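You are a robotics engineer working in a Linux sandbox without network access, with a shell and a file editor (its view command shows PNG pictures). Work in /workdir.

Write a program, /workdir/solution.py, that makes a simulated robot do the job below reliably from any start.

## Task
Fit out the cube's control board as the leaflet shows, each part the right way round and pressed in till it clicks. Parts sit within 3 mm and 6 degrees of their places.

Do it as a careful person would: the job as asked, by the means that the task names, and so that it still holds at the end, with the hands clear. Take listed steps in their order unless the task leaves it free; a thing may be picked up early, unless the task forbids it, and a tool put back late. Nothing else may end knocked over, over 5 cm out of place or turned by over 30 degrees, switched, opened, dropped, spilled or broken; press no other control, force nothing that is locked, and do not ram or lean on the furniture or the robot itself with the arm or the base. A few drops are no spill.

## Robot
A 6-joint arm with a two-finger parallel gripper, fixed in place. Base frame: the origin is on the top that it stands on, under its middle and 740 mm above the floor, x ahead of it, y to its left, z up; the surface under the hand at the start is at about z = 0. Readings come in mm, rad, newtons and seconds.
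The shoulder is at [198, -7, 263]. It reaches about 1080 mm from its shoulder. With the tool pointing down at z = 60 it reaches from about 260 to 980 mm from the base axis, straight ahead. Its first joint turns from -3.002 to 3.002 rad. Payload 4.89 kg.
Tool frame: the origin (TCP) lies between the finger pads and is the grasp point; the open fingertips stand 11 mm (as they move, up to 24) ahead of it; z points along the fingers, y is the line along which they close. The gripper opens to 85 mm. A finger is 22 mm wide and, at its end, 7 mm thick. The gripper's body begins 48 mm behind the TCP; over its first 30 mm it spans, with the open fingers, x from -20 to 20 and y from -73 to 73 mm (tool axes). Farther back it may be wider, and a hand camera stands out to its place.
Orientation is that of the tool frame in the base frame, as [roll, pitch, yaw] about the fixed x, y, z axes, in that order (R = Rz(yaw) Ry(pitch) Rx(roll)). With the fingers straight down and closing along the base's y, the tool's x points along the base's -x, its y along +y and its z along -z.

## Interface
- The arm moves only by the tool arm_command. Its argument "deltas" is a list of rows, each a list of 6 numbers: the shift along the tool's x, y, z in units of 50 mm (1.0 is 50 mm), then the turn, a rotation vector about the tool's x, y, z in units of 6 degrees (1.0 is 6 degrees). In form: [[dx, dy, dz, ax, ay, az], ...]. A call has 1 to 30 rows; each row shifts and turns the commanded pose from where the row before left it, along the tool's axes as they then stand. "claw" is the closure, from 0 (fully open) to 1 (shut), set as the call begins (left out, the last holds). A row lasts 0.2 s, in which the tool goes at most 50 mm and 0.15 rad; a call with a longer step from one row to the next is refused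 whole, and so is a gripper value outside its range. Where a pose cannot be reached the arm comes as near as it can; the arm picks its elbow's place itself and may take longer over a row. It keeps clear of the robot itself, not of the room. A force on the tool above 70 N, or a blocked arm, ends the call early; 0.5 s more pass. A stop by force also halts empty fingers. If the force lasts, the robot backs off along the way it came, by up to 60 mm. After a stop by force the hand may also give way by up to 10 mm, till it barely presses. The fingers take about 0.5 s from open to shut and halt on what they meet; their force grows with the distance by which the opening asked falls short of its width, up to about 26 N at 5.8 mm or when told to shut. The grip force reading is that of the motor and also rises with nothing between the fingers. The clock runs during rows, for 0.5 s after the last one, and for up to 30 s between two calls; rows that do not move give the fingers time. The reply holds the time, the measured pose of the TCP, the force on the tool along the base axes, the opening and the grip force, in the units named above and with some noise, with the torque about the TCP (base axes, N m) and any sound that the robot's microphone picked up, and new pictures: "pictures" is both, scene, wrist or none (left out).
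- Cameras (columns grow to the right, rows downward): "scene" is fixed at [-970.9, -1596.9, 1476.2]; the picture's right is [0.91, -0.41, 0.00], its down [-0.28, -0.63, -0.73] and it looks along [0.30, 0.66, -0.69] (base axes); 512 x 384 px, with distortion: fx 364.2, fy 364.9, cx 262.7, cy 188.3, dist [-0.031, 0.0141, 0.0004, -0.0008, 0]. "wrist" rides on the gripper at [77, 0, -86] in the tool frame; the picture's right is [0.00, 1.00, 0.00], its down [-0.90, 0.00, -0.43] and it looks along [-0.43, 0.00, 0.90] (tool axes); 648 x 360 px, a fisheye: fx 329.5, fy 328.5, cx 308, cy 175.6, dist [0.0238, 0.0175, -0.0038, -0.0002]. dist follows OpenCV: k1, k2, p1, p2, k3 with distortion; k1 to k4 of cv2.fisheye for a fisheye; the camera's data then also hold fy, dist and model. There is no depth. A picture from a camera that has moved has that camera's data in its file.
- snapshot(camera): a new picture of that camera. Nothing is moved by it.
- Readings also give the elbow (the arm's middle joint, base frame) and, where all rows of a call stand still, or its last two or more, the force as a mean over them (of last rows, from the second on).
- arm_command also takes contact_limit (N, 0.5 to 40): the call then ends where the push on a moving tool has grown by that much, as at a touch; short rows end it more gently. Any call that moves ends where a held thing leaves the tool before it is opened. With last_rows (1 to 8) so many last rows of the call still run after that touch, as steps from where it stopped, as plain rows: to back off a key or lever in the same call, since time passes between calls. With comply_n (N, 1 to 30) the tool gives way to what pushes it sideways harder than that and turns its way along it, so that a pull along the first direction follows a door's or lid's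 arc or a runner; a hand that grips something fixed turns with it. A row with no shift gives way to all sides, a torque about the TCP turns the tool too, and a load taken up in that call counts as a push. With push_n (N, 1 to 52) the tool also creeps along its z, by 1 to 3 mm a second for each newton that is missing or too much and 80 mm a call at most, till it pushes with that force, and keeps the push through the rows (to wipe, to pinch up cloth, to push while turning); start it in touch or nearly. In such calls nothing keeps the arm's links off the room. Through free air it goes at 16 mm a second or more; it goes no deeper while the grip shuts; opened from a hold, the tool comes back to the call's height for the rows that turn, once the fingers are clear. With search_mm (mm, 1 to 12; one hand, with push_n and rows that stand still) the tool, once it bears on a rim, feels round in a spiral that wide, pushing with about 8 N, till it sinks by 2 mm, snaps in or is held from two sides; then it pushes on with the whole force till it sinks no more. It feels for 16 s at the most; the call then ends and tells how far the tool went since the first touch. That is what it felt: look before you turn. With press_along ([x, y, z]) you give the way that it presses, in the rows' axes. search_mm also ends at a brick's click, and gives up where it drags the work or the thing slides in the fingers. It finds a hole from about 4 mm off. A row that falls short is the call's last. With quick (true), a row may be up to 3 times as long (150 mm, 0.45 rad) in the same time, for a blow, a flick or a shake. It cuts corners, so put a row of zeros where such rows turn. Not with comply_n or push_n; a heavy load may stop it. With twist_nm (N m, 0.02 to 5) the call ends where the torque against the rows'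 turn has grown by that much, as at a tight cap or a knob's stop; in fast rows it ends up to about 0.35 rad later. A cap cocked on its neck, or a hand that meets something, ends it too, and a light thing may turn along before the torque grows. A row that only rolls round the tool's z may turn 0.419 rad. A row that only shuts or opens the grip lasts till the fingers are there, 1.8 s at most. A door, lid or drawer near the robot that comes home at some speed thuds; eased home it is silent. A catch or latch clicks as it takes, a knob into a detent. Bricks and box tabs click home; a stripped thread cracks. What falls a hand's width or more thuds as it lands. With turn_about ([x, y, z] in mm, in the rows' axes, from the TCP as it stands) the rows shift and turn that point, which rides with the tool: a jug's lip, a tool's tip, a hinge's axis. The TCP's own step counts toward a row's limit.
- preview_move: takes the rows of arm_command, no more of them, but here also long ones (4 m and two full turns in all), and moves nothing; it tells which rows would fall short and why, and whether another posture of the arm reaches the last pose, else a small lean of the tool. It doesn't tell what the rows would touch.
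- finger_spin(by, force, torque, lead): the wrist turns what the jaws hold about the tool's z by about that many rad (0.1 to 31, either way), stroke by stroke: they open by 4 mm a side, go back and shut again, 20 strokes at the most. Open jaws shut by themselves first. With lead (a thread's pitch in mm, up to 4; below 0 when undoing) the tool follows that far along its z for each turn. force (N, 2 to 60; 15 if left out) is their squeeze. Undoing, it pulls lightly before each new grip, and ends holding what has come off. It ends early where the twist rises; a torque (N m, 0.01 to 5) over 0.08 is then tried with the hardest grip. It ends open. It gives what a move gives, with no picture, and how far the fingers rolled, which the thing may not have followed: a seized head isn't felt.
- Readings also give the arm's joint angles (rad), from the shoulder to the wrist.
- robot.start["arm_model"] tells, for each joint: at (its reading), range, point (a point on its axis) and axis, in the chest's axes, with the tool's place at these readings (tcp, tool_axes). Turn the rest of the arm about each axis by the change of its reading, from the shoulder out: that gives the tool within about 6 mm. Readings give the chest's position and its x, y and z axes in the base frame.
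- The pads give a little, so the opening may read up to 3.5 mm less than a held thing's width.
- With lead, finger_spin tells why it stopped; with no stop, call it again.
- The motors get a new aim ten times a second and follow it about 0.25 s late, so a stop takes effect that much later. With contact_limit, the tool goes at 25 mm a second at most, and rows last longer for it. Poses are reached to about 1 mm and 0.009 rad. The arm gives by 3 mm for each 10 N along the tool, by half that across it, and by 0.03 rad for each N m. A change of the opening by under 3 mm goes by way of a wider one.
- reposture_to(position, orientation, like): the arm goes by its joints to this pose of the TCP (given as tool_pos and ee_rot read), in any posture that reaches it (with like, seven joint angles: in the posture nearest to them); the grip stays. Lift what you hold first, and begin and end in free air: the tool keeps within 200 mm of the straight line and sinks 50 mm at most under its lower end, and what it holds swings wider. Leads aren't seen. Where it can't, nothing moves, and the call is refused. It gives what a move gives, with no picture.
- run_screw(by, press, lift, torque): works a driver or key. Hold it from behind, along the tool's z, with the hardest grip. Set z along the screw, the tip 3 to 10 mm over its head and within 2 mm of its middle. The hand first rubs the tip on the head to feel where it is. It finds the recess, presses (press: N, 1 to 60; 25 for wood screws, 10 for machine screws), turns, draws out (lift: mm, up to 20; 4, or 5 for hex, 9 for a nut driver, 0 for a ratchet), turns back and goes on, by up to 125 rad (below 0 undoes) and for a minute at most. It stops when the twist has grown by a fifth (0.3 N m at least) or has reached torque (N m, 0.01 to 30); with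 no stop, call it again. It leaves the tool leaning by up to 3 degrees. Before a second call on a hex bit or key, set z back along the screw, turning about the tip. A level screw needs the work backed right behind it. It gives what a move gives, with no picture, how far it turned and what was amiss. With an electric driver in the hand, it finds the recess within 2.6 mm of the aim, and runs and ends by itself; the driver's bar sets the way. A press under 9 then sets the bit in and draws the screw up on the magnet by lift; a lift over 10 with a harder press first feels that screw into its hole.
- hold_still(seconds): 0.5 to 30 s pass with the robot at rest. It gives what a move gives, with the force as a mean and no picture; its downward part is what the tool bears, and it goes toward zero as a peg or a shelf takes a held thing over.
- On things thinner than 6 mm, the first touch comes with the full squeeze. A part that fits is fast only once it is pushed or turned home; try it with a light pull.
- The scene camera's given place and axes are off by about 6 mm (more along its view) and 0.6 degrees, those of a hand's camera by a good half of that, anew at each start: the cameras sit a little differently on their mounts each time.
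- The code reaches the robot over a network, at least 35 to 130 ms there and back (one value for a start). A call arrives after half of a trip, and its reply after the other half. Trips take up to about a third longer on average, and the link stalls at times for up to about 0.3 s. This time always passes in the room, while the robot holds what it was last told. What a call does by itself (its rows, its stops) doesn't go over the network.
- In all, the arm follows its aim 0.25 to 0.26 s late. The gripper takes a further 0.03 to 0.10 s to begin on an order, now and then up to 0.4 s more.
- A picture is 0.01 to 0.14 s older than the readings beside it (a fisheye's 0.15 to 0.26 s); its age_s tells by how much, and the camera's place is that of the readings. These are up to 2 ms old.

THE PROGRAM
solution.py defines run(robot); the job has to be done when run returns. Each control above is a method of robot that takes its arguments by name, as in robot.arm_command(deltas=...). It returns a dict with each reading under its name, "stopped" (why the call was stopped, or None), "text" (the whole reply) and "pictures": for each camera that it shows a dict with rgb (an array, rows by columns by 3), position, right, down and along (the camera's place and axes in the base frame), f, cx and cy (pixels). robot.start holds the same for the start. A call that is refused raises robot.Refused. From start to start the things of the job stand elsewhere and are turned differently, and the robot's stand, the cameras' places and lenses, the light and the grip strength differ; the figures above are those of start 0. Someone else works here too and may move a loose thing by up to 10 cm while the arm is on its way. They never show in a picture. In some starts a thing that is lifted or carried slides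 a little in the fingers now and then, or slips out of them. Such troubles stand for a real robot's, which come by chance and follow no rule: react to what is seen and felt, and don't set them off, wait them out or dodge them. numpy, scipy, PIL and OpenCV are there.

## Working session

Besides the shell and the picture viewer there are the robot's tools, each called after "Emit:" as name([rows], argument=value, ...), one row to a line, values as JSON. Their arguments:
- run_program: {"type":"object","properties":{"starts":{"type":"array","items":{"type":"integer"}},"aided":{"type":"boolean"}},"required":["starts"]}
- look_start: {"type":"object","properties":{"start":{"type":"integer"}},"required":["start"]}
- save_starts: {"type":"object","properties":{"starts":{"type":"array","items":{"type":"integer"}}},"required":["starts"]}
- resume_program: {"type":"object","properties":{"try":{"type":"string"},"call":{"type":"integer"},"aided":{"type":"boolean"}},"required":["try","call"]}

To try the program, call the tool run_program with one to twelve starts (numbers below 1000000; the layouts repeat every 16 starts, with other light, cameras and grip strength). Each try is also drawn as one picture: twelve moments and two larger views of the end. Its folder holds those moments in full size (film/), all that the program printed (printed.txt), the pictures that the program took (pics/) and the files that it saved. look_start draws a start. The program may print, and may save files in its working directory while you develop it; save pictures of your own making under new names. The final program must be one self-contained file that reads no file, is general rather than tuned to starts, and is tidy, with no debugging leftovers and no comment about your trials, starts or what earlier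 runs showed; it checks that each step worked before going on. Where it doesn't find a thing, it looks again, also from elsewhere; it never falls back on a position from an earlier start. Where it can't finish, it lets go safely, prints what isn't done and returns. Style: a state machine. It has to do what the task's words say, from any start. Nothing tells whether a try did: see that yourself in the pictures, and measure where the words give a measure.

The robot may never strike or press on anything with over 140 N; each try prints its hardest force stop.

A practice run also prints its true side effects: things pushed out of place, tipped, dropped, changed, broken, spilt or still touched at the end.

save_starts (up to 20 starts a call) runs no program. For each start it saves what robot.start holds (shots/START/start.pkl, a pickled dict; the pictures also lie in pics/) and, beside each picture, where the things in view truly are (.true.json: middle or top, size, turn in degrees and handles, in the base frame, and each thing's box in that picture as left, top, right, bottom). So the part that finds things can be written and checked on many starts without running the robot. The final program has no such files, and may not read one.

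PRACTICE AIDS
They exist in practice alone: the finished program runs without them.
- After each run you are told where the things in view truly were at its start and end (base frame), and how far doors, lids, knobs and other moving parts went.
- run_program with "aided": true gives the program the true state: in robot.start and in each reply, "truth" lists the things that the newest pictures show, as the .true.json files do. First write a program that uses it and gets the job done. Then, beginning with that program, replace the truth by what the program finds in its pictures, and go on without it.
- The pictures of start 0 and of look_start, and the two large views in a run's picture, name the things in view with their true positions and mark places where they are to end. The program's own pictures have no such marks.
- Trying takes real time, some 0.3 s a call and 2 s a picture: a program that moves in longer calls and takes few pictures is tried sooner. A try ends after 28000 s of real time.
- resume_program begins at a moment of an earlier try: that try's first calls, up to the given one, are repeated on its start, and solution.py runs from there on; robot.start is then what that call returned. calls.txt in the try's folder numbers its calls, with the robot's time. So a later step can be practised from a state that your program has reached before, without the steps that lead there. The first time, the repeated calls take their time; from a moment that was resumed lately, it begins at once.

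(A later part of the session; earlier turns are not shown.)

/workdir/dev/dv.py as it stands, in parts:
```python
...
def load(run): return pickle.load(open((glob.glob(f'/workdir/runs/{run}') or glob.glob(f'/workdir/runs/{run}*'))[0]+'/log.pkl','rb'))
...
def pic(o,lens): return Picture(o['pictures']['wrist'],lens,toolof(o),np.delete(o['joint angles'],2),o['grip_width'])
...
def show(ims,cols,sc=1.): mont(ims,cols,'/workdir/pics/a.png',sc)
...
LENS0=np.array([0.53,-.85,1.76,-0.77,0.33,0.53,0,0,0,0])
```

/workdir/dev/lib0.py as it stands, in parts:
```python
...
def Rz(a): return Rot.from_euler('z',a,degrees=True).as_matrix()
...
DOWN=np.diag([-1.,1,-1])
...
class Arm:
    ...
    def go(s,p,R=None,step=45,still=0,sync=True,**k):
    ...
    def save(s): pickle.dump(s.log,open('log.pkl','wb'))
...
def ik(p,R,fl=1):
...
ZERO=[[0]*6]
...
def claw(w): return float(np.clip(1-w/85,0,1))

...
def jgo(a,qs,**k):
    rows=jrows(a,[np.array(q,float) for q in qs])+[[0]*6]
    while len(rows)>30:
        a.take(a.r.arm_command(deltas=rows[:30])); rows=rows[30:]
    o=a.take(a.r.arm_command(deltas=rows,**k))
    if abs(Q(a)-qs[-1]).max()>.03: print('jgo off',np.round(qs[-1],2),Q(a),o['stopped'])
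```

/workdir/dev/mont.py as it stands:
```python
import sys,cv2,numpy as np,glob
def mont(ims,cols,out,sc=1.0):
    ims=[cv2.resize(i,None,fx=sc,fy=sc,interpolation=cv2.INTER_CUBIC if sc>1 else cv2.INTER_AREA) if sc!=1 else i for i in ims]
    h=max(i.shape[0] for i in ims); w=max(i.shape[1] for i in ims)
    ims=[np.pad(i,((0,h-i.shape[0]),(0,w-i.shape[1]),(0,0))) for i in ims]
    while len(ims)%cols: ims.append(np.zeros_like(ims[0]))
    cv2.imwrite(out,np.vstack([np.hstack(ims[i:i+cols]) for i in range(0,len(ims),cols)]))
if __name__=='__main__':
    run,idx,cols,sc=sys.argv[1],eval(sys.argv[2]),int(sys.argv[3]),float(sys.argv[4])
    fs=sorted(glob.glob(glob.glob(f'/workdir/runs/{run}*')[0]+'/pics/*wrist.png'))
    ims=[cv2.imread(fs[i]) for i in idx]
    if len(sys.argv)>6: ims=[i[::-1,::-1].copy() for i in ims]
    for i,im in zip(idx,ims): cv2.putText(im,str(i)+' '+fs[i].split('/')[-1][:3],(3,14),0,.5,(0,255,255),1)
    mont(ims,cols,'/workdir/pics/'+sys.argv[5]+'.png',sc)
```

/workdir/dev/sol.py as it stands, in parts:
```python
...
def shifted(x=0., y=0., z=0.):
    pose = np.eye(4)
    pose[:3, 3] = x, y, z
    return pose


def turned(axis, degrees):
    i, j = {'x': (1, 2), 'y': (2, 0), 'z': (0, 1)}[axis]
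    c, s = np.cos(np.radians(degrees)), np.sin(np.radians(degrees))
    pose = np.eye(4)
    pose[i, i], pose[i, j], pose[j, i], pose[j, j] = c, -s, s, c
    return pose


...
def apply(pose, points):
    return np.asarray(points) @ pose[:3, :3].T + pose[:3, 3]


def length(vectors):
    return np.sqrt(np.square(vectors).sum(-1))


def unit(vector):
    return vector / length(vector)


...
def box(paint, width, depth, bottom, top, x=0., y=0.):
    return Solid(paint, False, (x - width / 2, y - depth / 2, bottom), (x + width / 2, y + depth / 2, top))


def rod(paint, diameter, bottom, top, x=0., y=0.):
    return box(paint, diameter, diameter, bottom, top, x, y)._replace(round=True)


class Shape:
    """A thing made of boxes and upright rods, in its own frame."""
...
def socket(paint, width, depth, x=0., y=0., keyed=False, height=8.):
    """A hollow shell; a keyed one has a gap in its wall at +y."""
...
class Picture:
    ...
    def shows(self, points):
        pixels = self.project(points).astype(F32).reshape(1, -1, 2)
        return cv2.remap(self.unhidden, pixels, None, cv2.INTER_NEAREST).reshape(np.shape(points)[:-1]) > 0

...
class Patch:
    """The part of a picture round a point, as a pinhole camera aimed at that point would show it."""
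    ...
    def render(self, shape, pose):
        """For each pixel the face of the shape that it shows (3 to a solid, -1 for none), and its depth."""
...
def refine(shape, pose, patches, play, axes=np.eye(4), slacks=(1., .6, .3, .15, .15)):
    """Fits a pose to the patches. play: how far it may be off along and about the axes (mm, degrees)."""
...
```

View /workdir/pics/b.png

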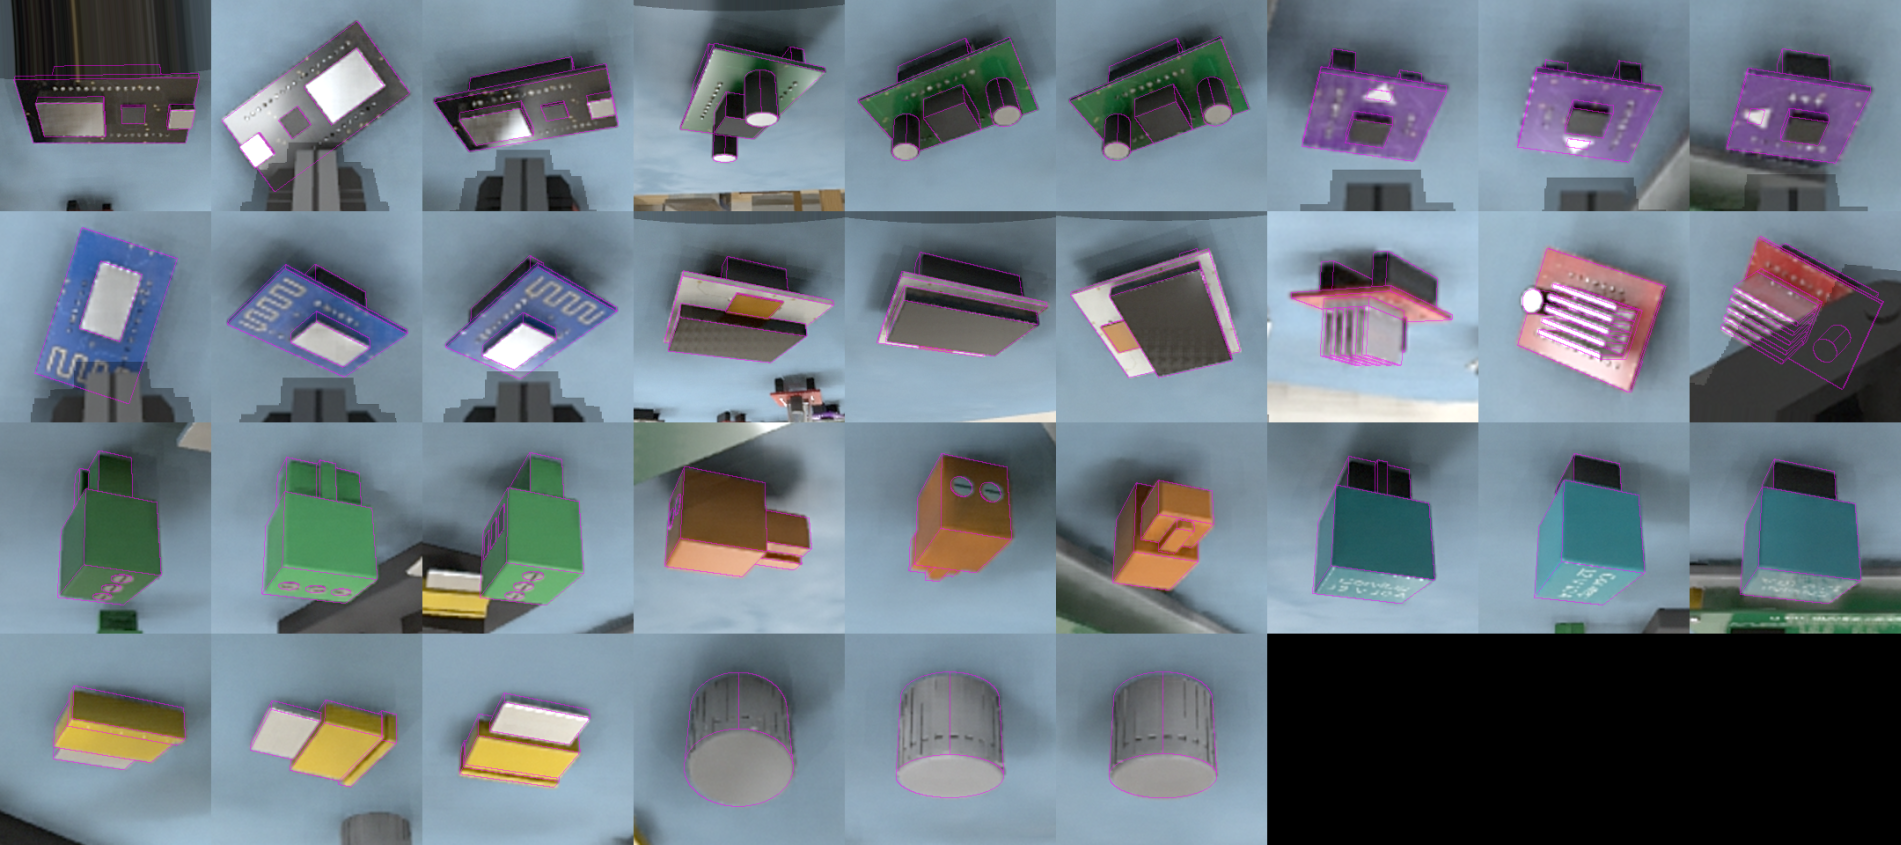

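```bash
cd /workdir/src; cat > 20_things.py <<'E'


# -------------------------------------------------------------------------------- the job's things
# Every part's frame has its origin under its plug and, once the part is seated, the board's axes:
# x to the right and y upward in the leaflet's view from above.

TABLE_SIZE = np.array([1200., 800.])
BOARD_TOP, HOLDER_TOP = 16.6, 10.
LEAFLET_SIZE, LEAFLET_LEAN = np.array([420., 193., 265.]), 35.


def shell(paint, width, depth, x=0., y=0., keyed=False, height=8.):
    """The socket for a plug of this width and depth; a keyed one has a gap in its wall at +y."""
    wall, inner = 1.6, width + .8
    far_wall = [(inner / 2 - 2, side * (inner / 4 + 1)) for side in (-1, 1)] if keyed else [(inner, 0)]
    return ([box(paint, wall, depth + 4, 0, height, x + side * (inner + wall) / 2, y) for side in (-1, 1)]
            + [box(paint, size, wall, 0, height, x + at, y + depth / 2 + 1.2) for size, at in far_wall]
            + [box(paint, inner, wall, 0, height, x, y - depth / 2 - 1.2), box('black', inner, depth + .8, 0, .1, x, y)])


class Kind:
    """A sort of part. body is the solid that the fingers hold, crown the point that is pressed."""

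    def __init__(self, name, body, others, socket, places, crown, seat=0., symmetry=1):
        self.name, self.body, self.places, self.seat, self.symmetry = name, body, places, seat, symmetry
        self.shape, self.socket, self.crown = Shape(body, *others), Shape(*socket), np.array(crown, float)
        self.travel = self.socket.high[:, 2].max() - seat


def module(name, paint, size, half_pitch, lengths, fittings, places, crown, crosswise=False):
    """A small circuit board on a long and a short header."""
    headers = [(5, n, side * half_pitch, 0) for n, side in zip(lengths, (-1, 1))]
    if crosswise:
        headers = [(depth, width, 0, -x) for width, depth, x, _ in headers]
    feet = [box('black', width - .4, depth - .4, 0, 9.5, x, y) for width, depth, x, y in headers]
    sockets = [solid for header in headers for solid in shell('black', *header)]
    return Kind(name, box(paint, *size, 9.5, 11.05), feet + fittings, sockets, places, crown)


def capacitor(diameter, top, y):
    return [rod('black', diameter, 11, top - .1, 0, y), rod('steel', diameter, top - .1, top, 0, y)]


def terminal_block(name, paint, poles, places):
    others = [box(paint, 5 * poles - .3, 6.7, 0, 9.4), box(paint, 3, 1.8, 1, 9.4, 0, 4.25)]
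    for x in 5 * (np.arange(poles) - (poles - 1) / 2):
        others += [rod('steel', 3.6, 23.9, 24, x, -2), box('black', 3.2, .1, 11.8, 16.8, x, -7.9)]
    return Kind(name, box(paint, 5 * poles + 1.9, 13.8, 9.4, 23.9, 0, -1), others,
                shell('white', 5 * poles, 7, keyed=True), places, (0, 0, 24))


def row(y):
    return [(x, y) for x in (-122, -76, -30)]


KINDS = (  # in the order of the leaflet's steps
    module('processor', 'charcoal', (31.6, 58), 11, (48, 36),
           [box('steel', 16, 22, 11, 14.3, 0, 11.8), box('steel', 9, 8, 11, 14.2, 0, -25), box('black', 8, 8, 11, 12.3, 0, -9)],
           [(72, -14)], (0, 0, 14.3)),
    module('gyro', 'purple', (25.8, 25.7), 8, (18, 10),
           [box('black', 8.2, 8.2, 11, 13.3, 0, -1.9), box('white', 5.6, 2, 11, 11.1, 0, 7.3), box('white', 2.6, 2.6, 11, 11.1, 0, 9.6)],
           [(22, -54)], (0, 0, 13.5)),
    module('regulator', 'green', (27.8, 45.7), 9, (36, 24),
           [box('charcoal', 12.2, 12.2, 11, 18.2), *capacitor(7.6, 22.2, 15), *capacitor(7.6, 22.2, -15)],
           [(22, 12)], (0, 0, 18.2)),
    module('display', 'white', (37.8, 37.9), 13.5, (28, 16),
           [box('charcoal', 35, 23.6, 11, 15, 0, 4.2), box('orange', 12, 9, 11, 11.3, 0, -12)],
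           [(119, -48)], (0, 0, 15), crosswise=True),
    module('radio', 'blue', (25.8, 39.8), 8, (26, 16), [box('steel', 11, 17.9, 11, 14.4, 0, -4)], [(121, 46)], (0, 0, 14.4)),
    module('driver', 'red', (27.8, 35.8), 9, (28, 18),
           [box('fins', 12.9, 18.4, 11, 13.2, 0, -5.2), *capacitor(6.2, 20, 11.4)]
           + [box('fins', 1.15, 18.4, 13.2, 25, 2.93 * i, -5.2) for i in range(-2, 3)], row(-8), (0, 0, 25)),
    Kind('fuse', box('yellow', 18.4, 3.9, 8.3, 18.5), [box('yellow', 18.8, 5.3, 18.5, 21), box('steel', 14.5, 1.5, 0, 8.3)],
         shell('white', 14.8, 1.5), row(36), (0, 0, 21), symmetry=2),
    terminal_block('green block', 'lime', 3, row(68)),
    Kind('relay', box('teal', 19.7, 15.5, 9.4, 26), [box('black', 13.8, 10.2, 0, 9.4), box('black', 3, 1.8, 1, 9.4, 0, 6)],
         shell('white', 14.3, 10.5, keyed=True), [(72, 62)], (0, 0, 26)),
    terminal_block('orange block', 'orange', 2, [(22, 68)]),
    Kind('knob', rod('grey', 18.2, 0, 15.8), [], [box('steel', 13.8, 13.8, 0, 6.8), rod('steel', 8.5, 6.8, 9.4), rod('steel', 5, 9.4, 21)],
         row(-58), (0, 0, 16), seat=10.4, symmetry=360),
)
PROCESSOR, GYRO, REGULATOR, DISPLAY, RADIO, DRIVER, FUSE, GREEN_BLOCK, RELAY, ORANGE_BLOCK, KNOB = KINDS


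def moved(solid, x, y, z):
    return solid._replace(low=np.add(solid.low, (x, y, z)), high=np.add(solid.high, (x, y, z)))


BOARD = Shape(box('green', 290, 170, 15, BOARD_TOP), box('grey', 304, 184, 0, 5),
              *[moved(solid, *place, BOARD_TOP) for kind in KINDS for place in kind.places for solid in kind.socket.solids])
POCKETS = ([(FUSE, x, -45) for x in (-42, 0, 42)] + [(GREEN_BLOCK, x, 0) for x in (-42, 0, 42)]
           + [(ORANGE_BLOCK, -42, 45), (RELAY, 42, 45)])
HOLDER = Shape(box('tray', 128, 136, 0, HOLDER_TOP),
               *[moved(solid, x, y, 9)._replace(paint='tray') for kind, x, y in POCKETS for solid in kind.socket.solids[:-1]])
E
cat > 25_colours.py <<'E'


# ------------------------------------------------------------------------------------- colours

TABLE_COLOUR = np.array([110., 138., 158.])
E
cd ../dev; cat >> dv.py <<'E'
NAMES={'black processor module':PROCESSOR,'green regulator module':REGULATOR,'purple gyro module':GYRO,'blue radio module':RADIO,'white display module':DISPLAY,'red driver module':DRIVER,'yellow fuse':FUSE,'green terminal block':GREEN_BLOCK,'orange terminal block':ORANGE_BLOCK,'teal relay':RELAY,'grey knob':KNOB}
def truepose(t):
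    k=NAMES[t['name']]; m=k.shape.middle.copy()
    if k in (GREEN_BLOCK,ORANGE_BLOCK): m[1]=-1
    T=shifted(*t['centre'])@turned('z',t['yaw'])@turned('x',t['tilt'])@shifted(*-m)
    z=apply(T,k.shape.corners)[...,2].min()
    if abs(z)<1.2: T[2,3]-=z
    return k,T
E
cat > cols.py <<'E'
from dv import *
import collections
C=collections.defaultdict(list)
for run in ['004','012_start0']+[f'00[78]_start{s}' for s in range(16)]:
    lens=LENS0 if run in('004','012_start0') else np.zeros(10)
    G=[]
    for o in load(run):
        if 'wrist' not in o['pictures']: continue
        p=pic(o,lens); G.append(p.gain)
        for t in o['truth']:
            if t['name'] not in NAMES: continue
            k,T=truepose(t); c=apply(T,k.shape.middle)
            if not p.shows(apply(T,k.shape.corners)).all() or length(c-p.eye)>(260 if lens.any() else 490) or unit(c-p.eye)[2]>-.55: continue
            pa=Patch(p,c,k.shape.radius+10,length(c-p.eye)/700)
            T=refine(k.shape,T,[pa],(5,5,0,0,0,1),slacks=(2,2,2,1,1,.5) if not lens.any() else (.5,.3)); f=pa.render(k.shape,T)[0]
            paints=np.array([s.paint for s in k.shape.solids]+['table'])[f//3]
            for m in set(paints.ravel()):
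                e=cv2.erode((paints==m).astype(np.uint8),np.ones((5,5)))*pa.valid>0
                if e.sum()>5: C[m].append(pa.image[e][np.random.randint(e.sum(),size=30)])
    print(run,np.median(G,0),np.ptp(np.array(G)[:,2]/np.array(G)[:,0]).round(2),end='; ')
pickle.dump(dict(C),open('cols.pkl','wb'))
E
python cols.py; cat > cols2.py <<'E'
from dv import *
C=pickle.load(open('cols.pkl','rb')); A=np.full((800,800,3),255,np.uint8); B=A.copy()
col=dict(table=(255,200,120),grey=(0,200,200),steel=(255,0,255),white=(0,200,0),fins=(150,150,255),charcoal=(90,90,90),black=(0,0,0))
for m,v in sorted(C.items(),key=lambda k:k[0]!='table'):
    v=np.vstack(v); l=np.log(v+20); a=l[:,0]-l[:,1]; b=l[:,2]-l[:,1]; y=v.mean(1)
    o=np.argsort(y); n=len(o); print(m,n,[np.median(v[o[int(n*i):int(n*j)]],0).round().astype(int).tolist() for i,j in ((0,.1),(.2,.4),(.4,.6),(.6,.8),(.9,1))])
    for i in o[::max(1,n//1500)]:
        c=col.get(m,tuple(map(int,np.clip(v[i][::-1],0,230))))
        cv2.circle(A,(int(400+a[i]*330),int(300-b[i]*330)),1,c,-1)
        if m in col: cv2.circle(B,(int(400+(b[i]-a[i])*700),int(790-y[i]*2.2)),1,c,-1)
show([A,B],2)
E
python cols2.py
```

```text
004 [1.22 1.3  1.44] 0.07; 012_start0 [1.18 1.25 1.39] 0.06; 00[78]_start0 [1.17 1.24 1.36] 0.01; 00[78]_start1 [1.09 1.12 1.19] 0.02; 00[78]_start2 [1.21 1.22 1.27] 0.02; 00[78]_start3 [0.96 1.01 1.1 ] 0.03; 00[78]_start4 [0.99 1.04 1.12] 0.04; 00[78]_start5 [1.47 1.48 1.53] 0.02; 00[78]_start6 [1.39 1.5  1.63] 0.03; 00[78]_start7 [0.97 1.06 1.15] 0.02; 00[78]_start8 [0.93 0.93 0.93] 0.02; 00[78]_start9 [1.49 1.44 1.41] 0.03; 00[78]_start10 [1.38 1.46 1.6 ] 0.01; 00[78]_start11 [1.18 1.19 1.21] 0.04; 00[78]_start12 [1.47 1.52 1.5 ] 0.01; 00[78]_start13 [1.36 1.41 1.46] 0.02; 00[78]_start14 [1.25 1.28 1.32] 0.01;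 00[78]_start15 [1.27 1.3  1.33] 0.04; table 14190 [[62, 77, 85], [95, 119, 136], [102, 128, 147], [108, 135, 156], [121, 151, 173]]
steel 7650 [[111, 117, 100], [178, 177, 172], [212, 210, 208], [243, 242, 244], [322, 326, 335]]
yellow 2700 [[98, 87, 22], [201, 165, 39], [209, 173, 52], [215, 181, 64], [234, 201, 107]]
charcoal 2070 [[13, 14, 13], [38, 37, 35], [54, 55, 53], [65, 66, 66], [186, 185, 184]]
black 3120 [[4, 5, 3], [14, 14, 13], [34, 35, 33], [55, 52, 55], [77, 74, 82]]
fins 2610 [[81, 60, 58], [125, 114, 112], [146, 139, 137], [169, 164, 161], [222, 220, 222]]
red 2610 [[95, 28, 25], [123, 44, 42], [133, 53, 50], [142, 68, 68], [192, 149, 152]]
teal 660 [[20, 60, 67], [44, 106, 120], [61, 143, 156], [76, 156, 168], [180, 221, 233]]
purple 1050 [[79, 48, 109], [91, 59, 125], [98, 65, 131], [109, 83, 141], [192, 179, 212]]
white 990 [[144, 142, 136], [196, 193, 185], [209, 207, 201], [237, 239, 237], [276, 277, 277]]
orange 1980 [[64, 38, 15], [156, 101, 50], [193, 114, 59], [218, 125, 62], [238, 143, 85]]
lime 2640 [[28, 70, 39], [60, 126, 71], [70, 144, 81], [77, 153, 89], [101, 174, 113]]
grey 510 [[57, 64, 65], [131, 132, 133], [146, 147, 147], [154, 154, 154], [166, 167, 168]]
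green 780 [[12, 41, 20], [38, 81, 48], [48, 91, 57], [94, 121, 100], [171, 193, 178]]
blue 660 [[39, 62, 114], [54, 76, 132], [70, 88, 135], [90, 105, 142], [169, 180, 216]]
```

View /workdir/pics/a.png

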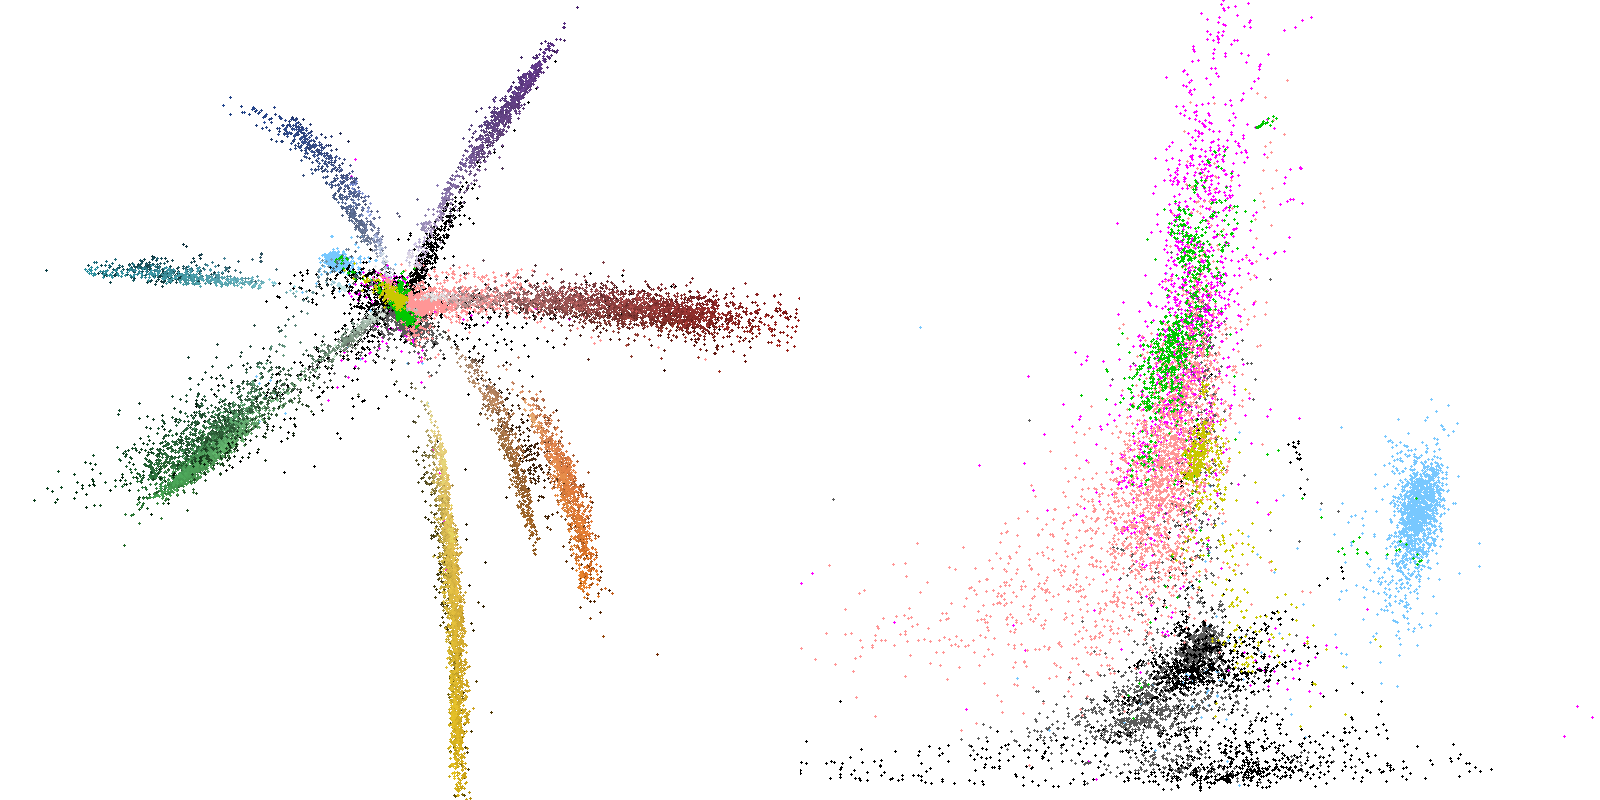

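```bash
cd /workdir; python - <<'E'
src=open('dev/lib0.py').read()
open('solution.py','w').write(src+'''
def run(robot):
    a=Arm(robot); rng=np.random.default_rng(1); out=[]
    a.go(a.p+(0,0,60)); R=Rz(-100)@DOWN; jgo(a,[ik(np.array([560,-40,120.]),R)],claw=claw(20))
    tot=np.zeros(3)
    for i in range(260):
        s=(.3,.6,1,2,4,8,20)[rng.integers(7)]; d=np.zeros(3); k=rng.choice([0,1,2,2]); d[k]=s*(rng.choice([-1,1]) if abs(tot[k])<15 else -np.sign(tot[k])); tot+=d
        m=rng.integers(3); kw=dict(contact_limit=4) if m==2 else {}; n=1 if m==0 else 4
        o=robot.arm_command(deltas=[list(R.T@d/50/n)+[0,0,0]]*n+ZERO*(i%2),**kw)
        out.append((*d,m,*o['tool_pos'],*Rot.from_matrix(Rot.from_euler('xyz',o['ee_rot']).as_matrix()@R.T).as_rotvec(degrees=True),*o['joint angles']))
    np.save('moves.npy',out)
''')
E
python -m py_compile solution.py
```

```text
(no output)
```

Emit:
run_program(starts=[4], aided=true)

```text
start 4: the program ran to its end; ended at 339 s after 262 calls; force stops 0; side effects: none; picture: runs/013_start4/film.png
truly, at the start (base frame, mm): control board middle [480.0, 300.0, 19.0], turned 0.0 degrees; black processor module middle [271.0, 322.0, 7.0], turned -13.0 degrees; green regulator module middle [215.0, 230.0, 11.0], turned 168.0 degrees; purple gyro module middle [197.0, 419.0, 7.0], turned -36.0 degrees; blue radio module middle [73.0, 360.0, 7.0], turned 89.0 degrees; white display module middle [53.0, 423.0, 8.0], turned 38.0 degrees; red driver module middle [69.0, 244.0, 13.0], turned 115.0 degrees; red driver module middle [274.0, 206.0, 13.0], turned -147.0 degrees; red driver module middle [465.0, 120.0, 13.0], turned 163.0 degrees; yellow fuse middle [515.0, 427.0, 2.0], turned -123.0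 degrees; yellow fuse middle [543.0, 123.0, 2.0], turned 21.0 degrees; yellow fuse middle [747.0, 319.0, 12.0], turned 10.0 degrees; green terminal block middle [704.0, 73.0, 12.0], turned 51.0 degrees; green terminal block middle [760.0, 92.0, 12.0], turned -138.0 degrees; green terminal block middle [789.0, 206.0, 7.0], turned -67.0 degrees; orange terminal block middle [486.0, 62.0, 7.0], turned -60.0 degrees
truly, at the end (base frame, mm): control board middle [480.0, 300.0, 19.0], turned 0.0 degrees; black processor module middle [271.0, 322.0, 7.0], turned -13.0 degrees; green regulator module middle [215.0, 230.0, 11.0], turned 168.0 degrees; purple gyro module middle [197.0, 419.0, 7.0], turned -36.0 degrees; red driver module middle [274.0, 206.0, 13.0], turned -147.0 degrees; red driver module middle [465.0, 120.0, 13.0], turned 163.0 degrees; yellow fuse middle [543.0, 123.0, 2.0], turned 21.0 degrees; green terminal block middle [704.0, 73.0, 12.0], turned 51.0 degrees; green terminal block middle [760.0, 92.0, 12.0], turned -138.0 degrees; green terminal block middle [789.0, 206.0, 7.0], turned -67.0 degrees; orange terminal block middle [486.0, 62.0, 7.0], turned -60.0 degrees; teal relay middle [857.0, 334.0, 13.0], turned 12.0 degrees; connector holder middle [741.0, 341.0, 9.0], turned -5.0 degrees
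1 t 1.1 aim [442.  -55.9 381.6] err [-1.3 -0.3 -0.6] [ 0.   -0.11  0.11] F [-0.4, -0.5, 0.1] w 85.2 0.1 None
```

```bash
cd /workdir/dev; python - <<'E'
import numpy as np
np.set_printoptions(precision=2,suppress=True,linewidth=170)
A=np.load('../runs/013_start4/moves.npy'); d=A[:,:3]; e=A[:,4:7]-np.cumsum(d,0); e-=e.mean(0); s=abs(d).sum(1); r=A[:,7:10]-A[:,7:10].mean(0)
print('sd',e.std(0),r.std(0))
for v in sorted(set(s)):
    i=np.where(s==v)[0]; i=i[i>0]; de=e[i]-e[i-1]; u=d[i]/v
    print(v,len(i),'sd change',de.std(0),'keep',((e[i]*e[i-1]).sum()/(e[i-1]**2).sum()).round(2),'along',(de*u).sum(1).mean().round(2),(de*u).sum(1).std().round(2),'across',(np.sqrt(((de-u*(de*u).sum(1)[:,None])**2).sum(1).mean()/2)).round(2),'rot',(r[i]-r[i-1]).std(0))
for m in range(3):
    i=np.where((A[:,3]==m)&(s>1.5))[0]; i=i[i>0]; print(m,(e[i]-e[i-1]).std(0))
print(np.c_[A[:,:4],e,r][40:62])
E
```

```text
sd [0.75 0.86 0.62] [0.09 0.03 0.21]
0.3 37 sd change [0.5  0.47 0.44] keep 0.68 along -0.16 0.49 across 0.46 rot [0.04 0.03 0.  ]
0.6 37 sd change [0.43 0.57 0.56] keep 0.76 along -0.11 0.58 across 0.51 rot [0.05 0.04 0.  ]
1.0 37 sd change [0.56 0.64 0.56] keep 0.64 along -0.31 0.64 across 0.55 rot [0.06 0.05 0.  ]
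2.0 33 sd change [0.52 0.53 0.46] keep 0.77 along -0.09 0.42 across 0.55 rot [0.06 0.05 0.  ]
4.0 32 sd change [0.64 0.5  0.58] keep 0.7 along -0.04 0.7 across 0.51 rot [0.05 0.03 0.  ]
8.0 42 sd change [0.52 0.66 0.69] keep 0.65 along -0.05 0.64 across 0.62 rot [0.07 0.05 0.02]
20.0 41 sd change [0.71 0.8  0.66] keep 0.68 along 0.08 0.69 across 0.75 rot [0.07 0.06 0.08]
0 [0.6  0.58 0.54]
1 [0.67 0.68 0.58]
2 [0.52 0.68 0.72]
[[  0.     0.    -4.     1.     0.1    0.8    0.34   0.15  -0.02   0.4 ]
 [  0.     4.     0.     2.    -0.2    1.4   -0.06   0.15  -0.02   0.4 ]
 [  0.     0.   -20.     2.    -0.7    1.6    0.84   0.15  -0.02   0.4 ]
 [  0.     0.     0.3    0.    -0.6    1.7    0.54   0.15  -0.02   0.4 ]
 [  0.     0.     0.6    2.    -0.4    0.8   -0.06   0.15  -0.02   0.4 ]
 [-20.     0.     0.     2.    -0.8    1.8   -0.96   0.15  -0.02   0.4 ]
 [  0.     8.     0.     0.    -0.4    1.6   -0.16   0.04   0.     0.4 ]
 [  0.     0.     8.     1.    -0.2    1.2   -0.76   0.15  -0.02   0.4 ]
 [ -0.6    0.     0.     2.     0.1    2.3   -0.96   0.15  -0.02   0.4 ]
 [  1.     0.     0.     2.    -0.9    1.5   -1.16   0.15  -0.02   0.4 ]
 [  0.     0.     0.6    1.    -0.6    1.4   -0.56   0.15  -0.02   0.4 ]
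 [  2.     0.     0.     0.    -0.5    1.1   -0.66   0.15  -0.02   0.4 ]
 [  0.     2.     0.     1.    -0.3    1.1   -0.26   0.15  -0.02   0.4 ]
 [  0.     0.3    0.     2.    -0.3    0.7   -0.16   0.15  -0.02   0.4 ]
 [  1.     0.     0.     1.    -1.2    0.7   -1.06   0.15  -0.02   0.4 ]
 [ -4.     0.     0.     2.    -1.5    1.2   -1.16   0.15  -0.02   0.4 ]
 [  0.    20.     0.     0.    -0.1    2.7   -1.56  -0.13   0.03  -0.11]
 [  0.    -8.     0.     2.    -1.     0.5   -0.16  -0.02   0.01  -0.11]
 [  0.     0.     2.     0.    -1.1    0.5   -0.26  -0.02   0.01  -0.11]
 [  0.     0.     8.     0.    -1.2    1.2   -0.86  -0.02   0.01  -0.11]
 [ -0.6    0.     0.     0.    -2.     0.9    0.14  -0.02   0.01  -0.11]
 [  0.     0.    -0.3    2.    -0.7    1.3   -0.66  -0.02   0.01  -0.11]]
```

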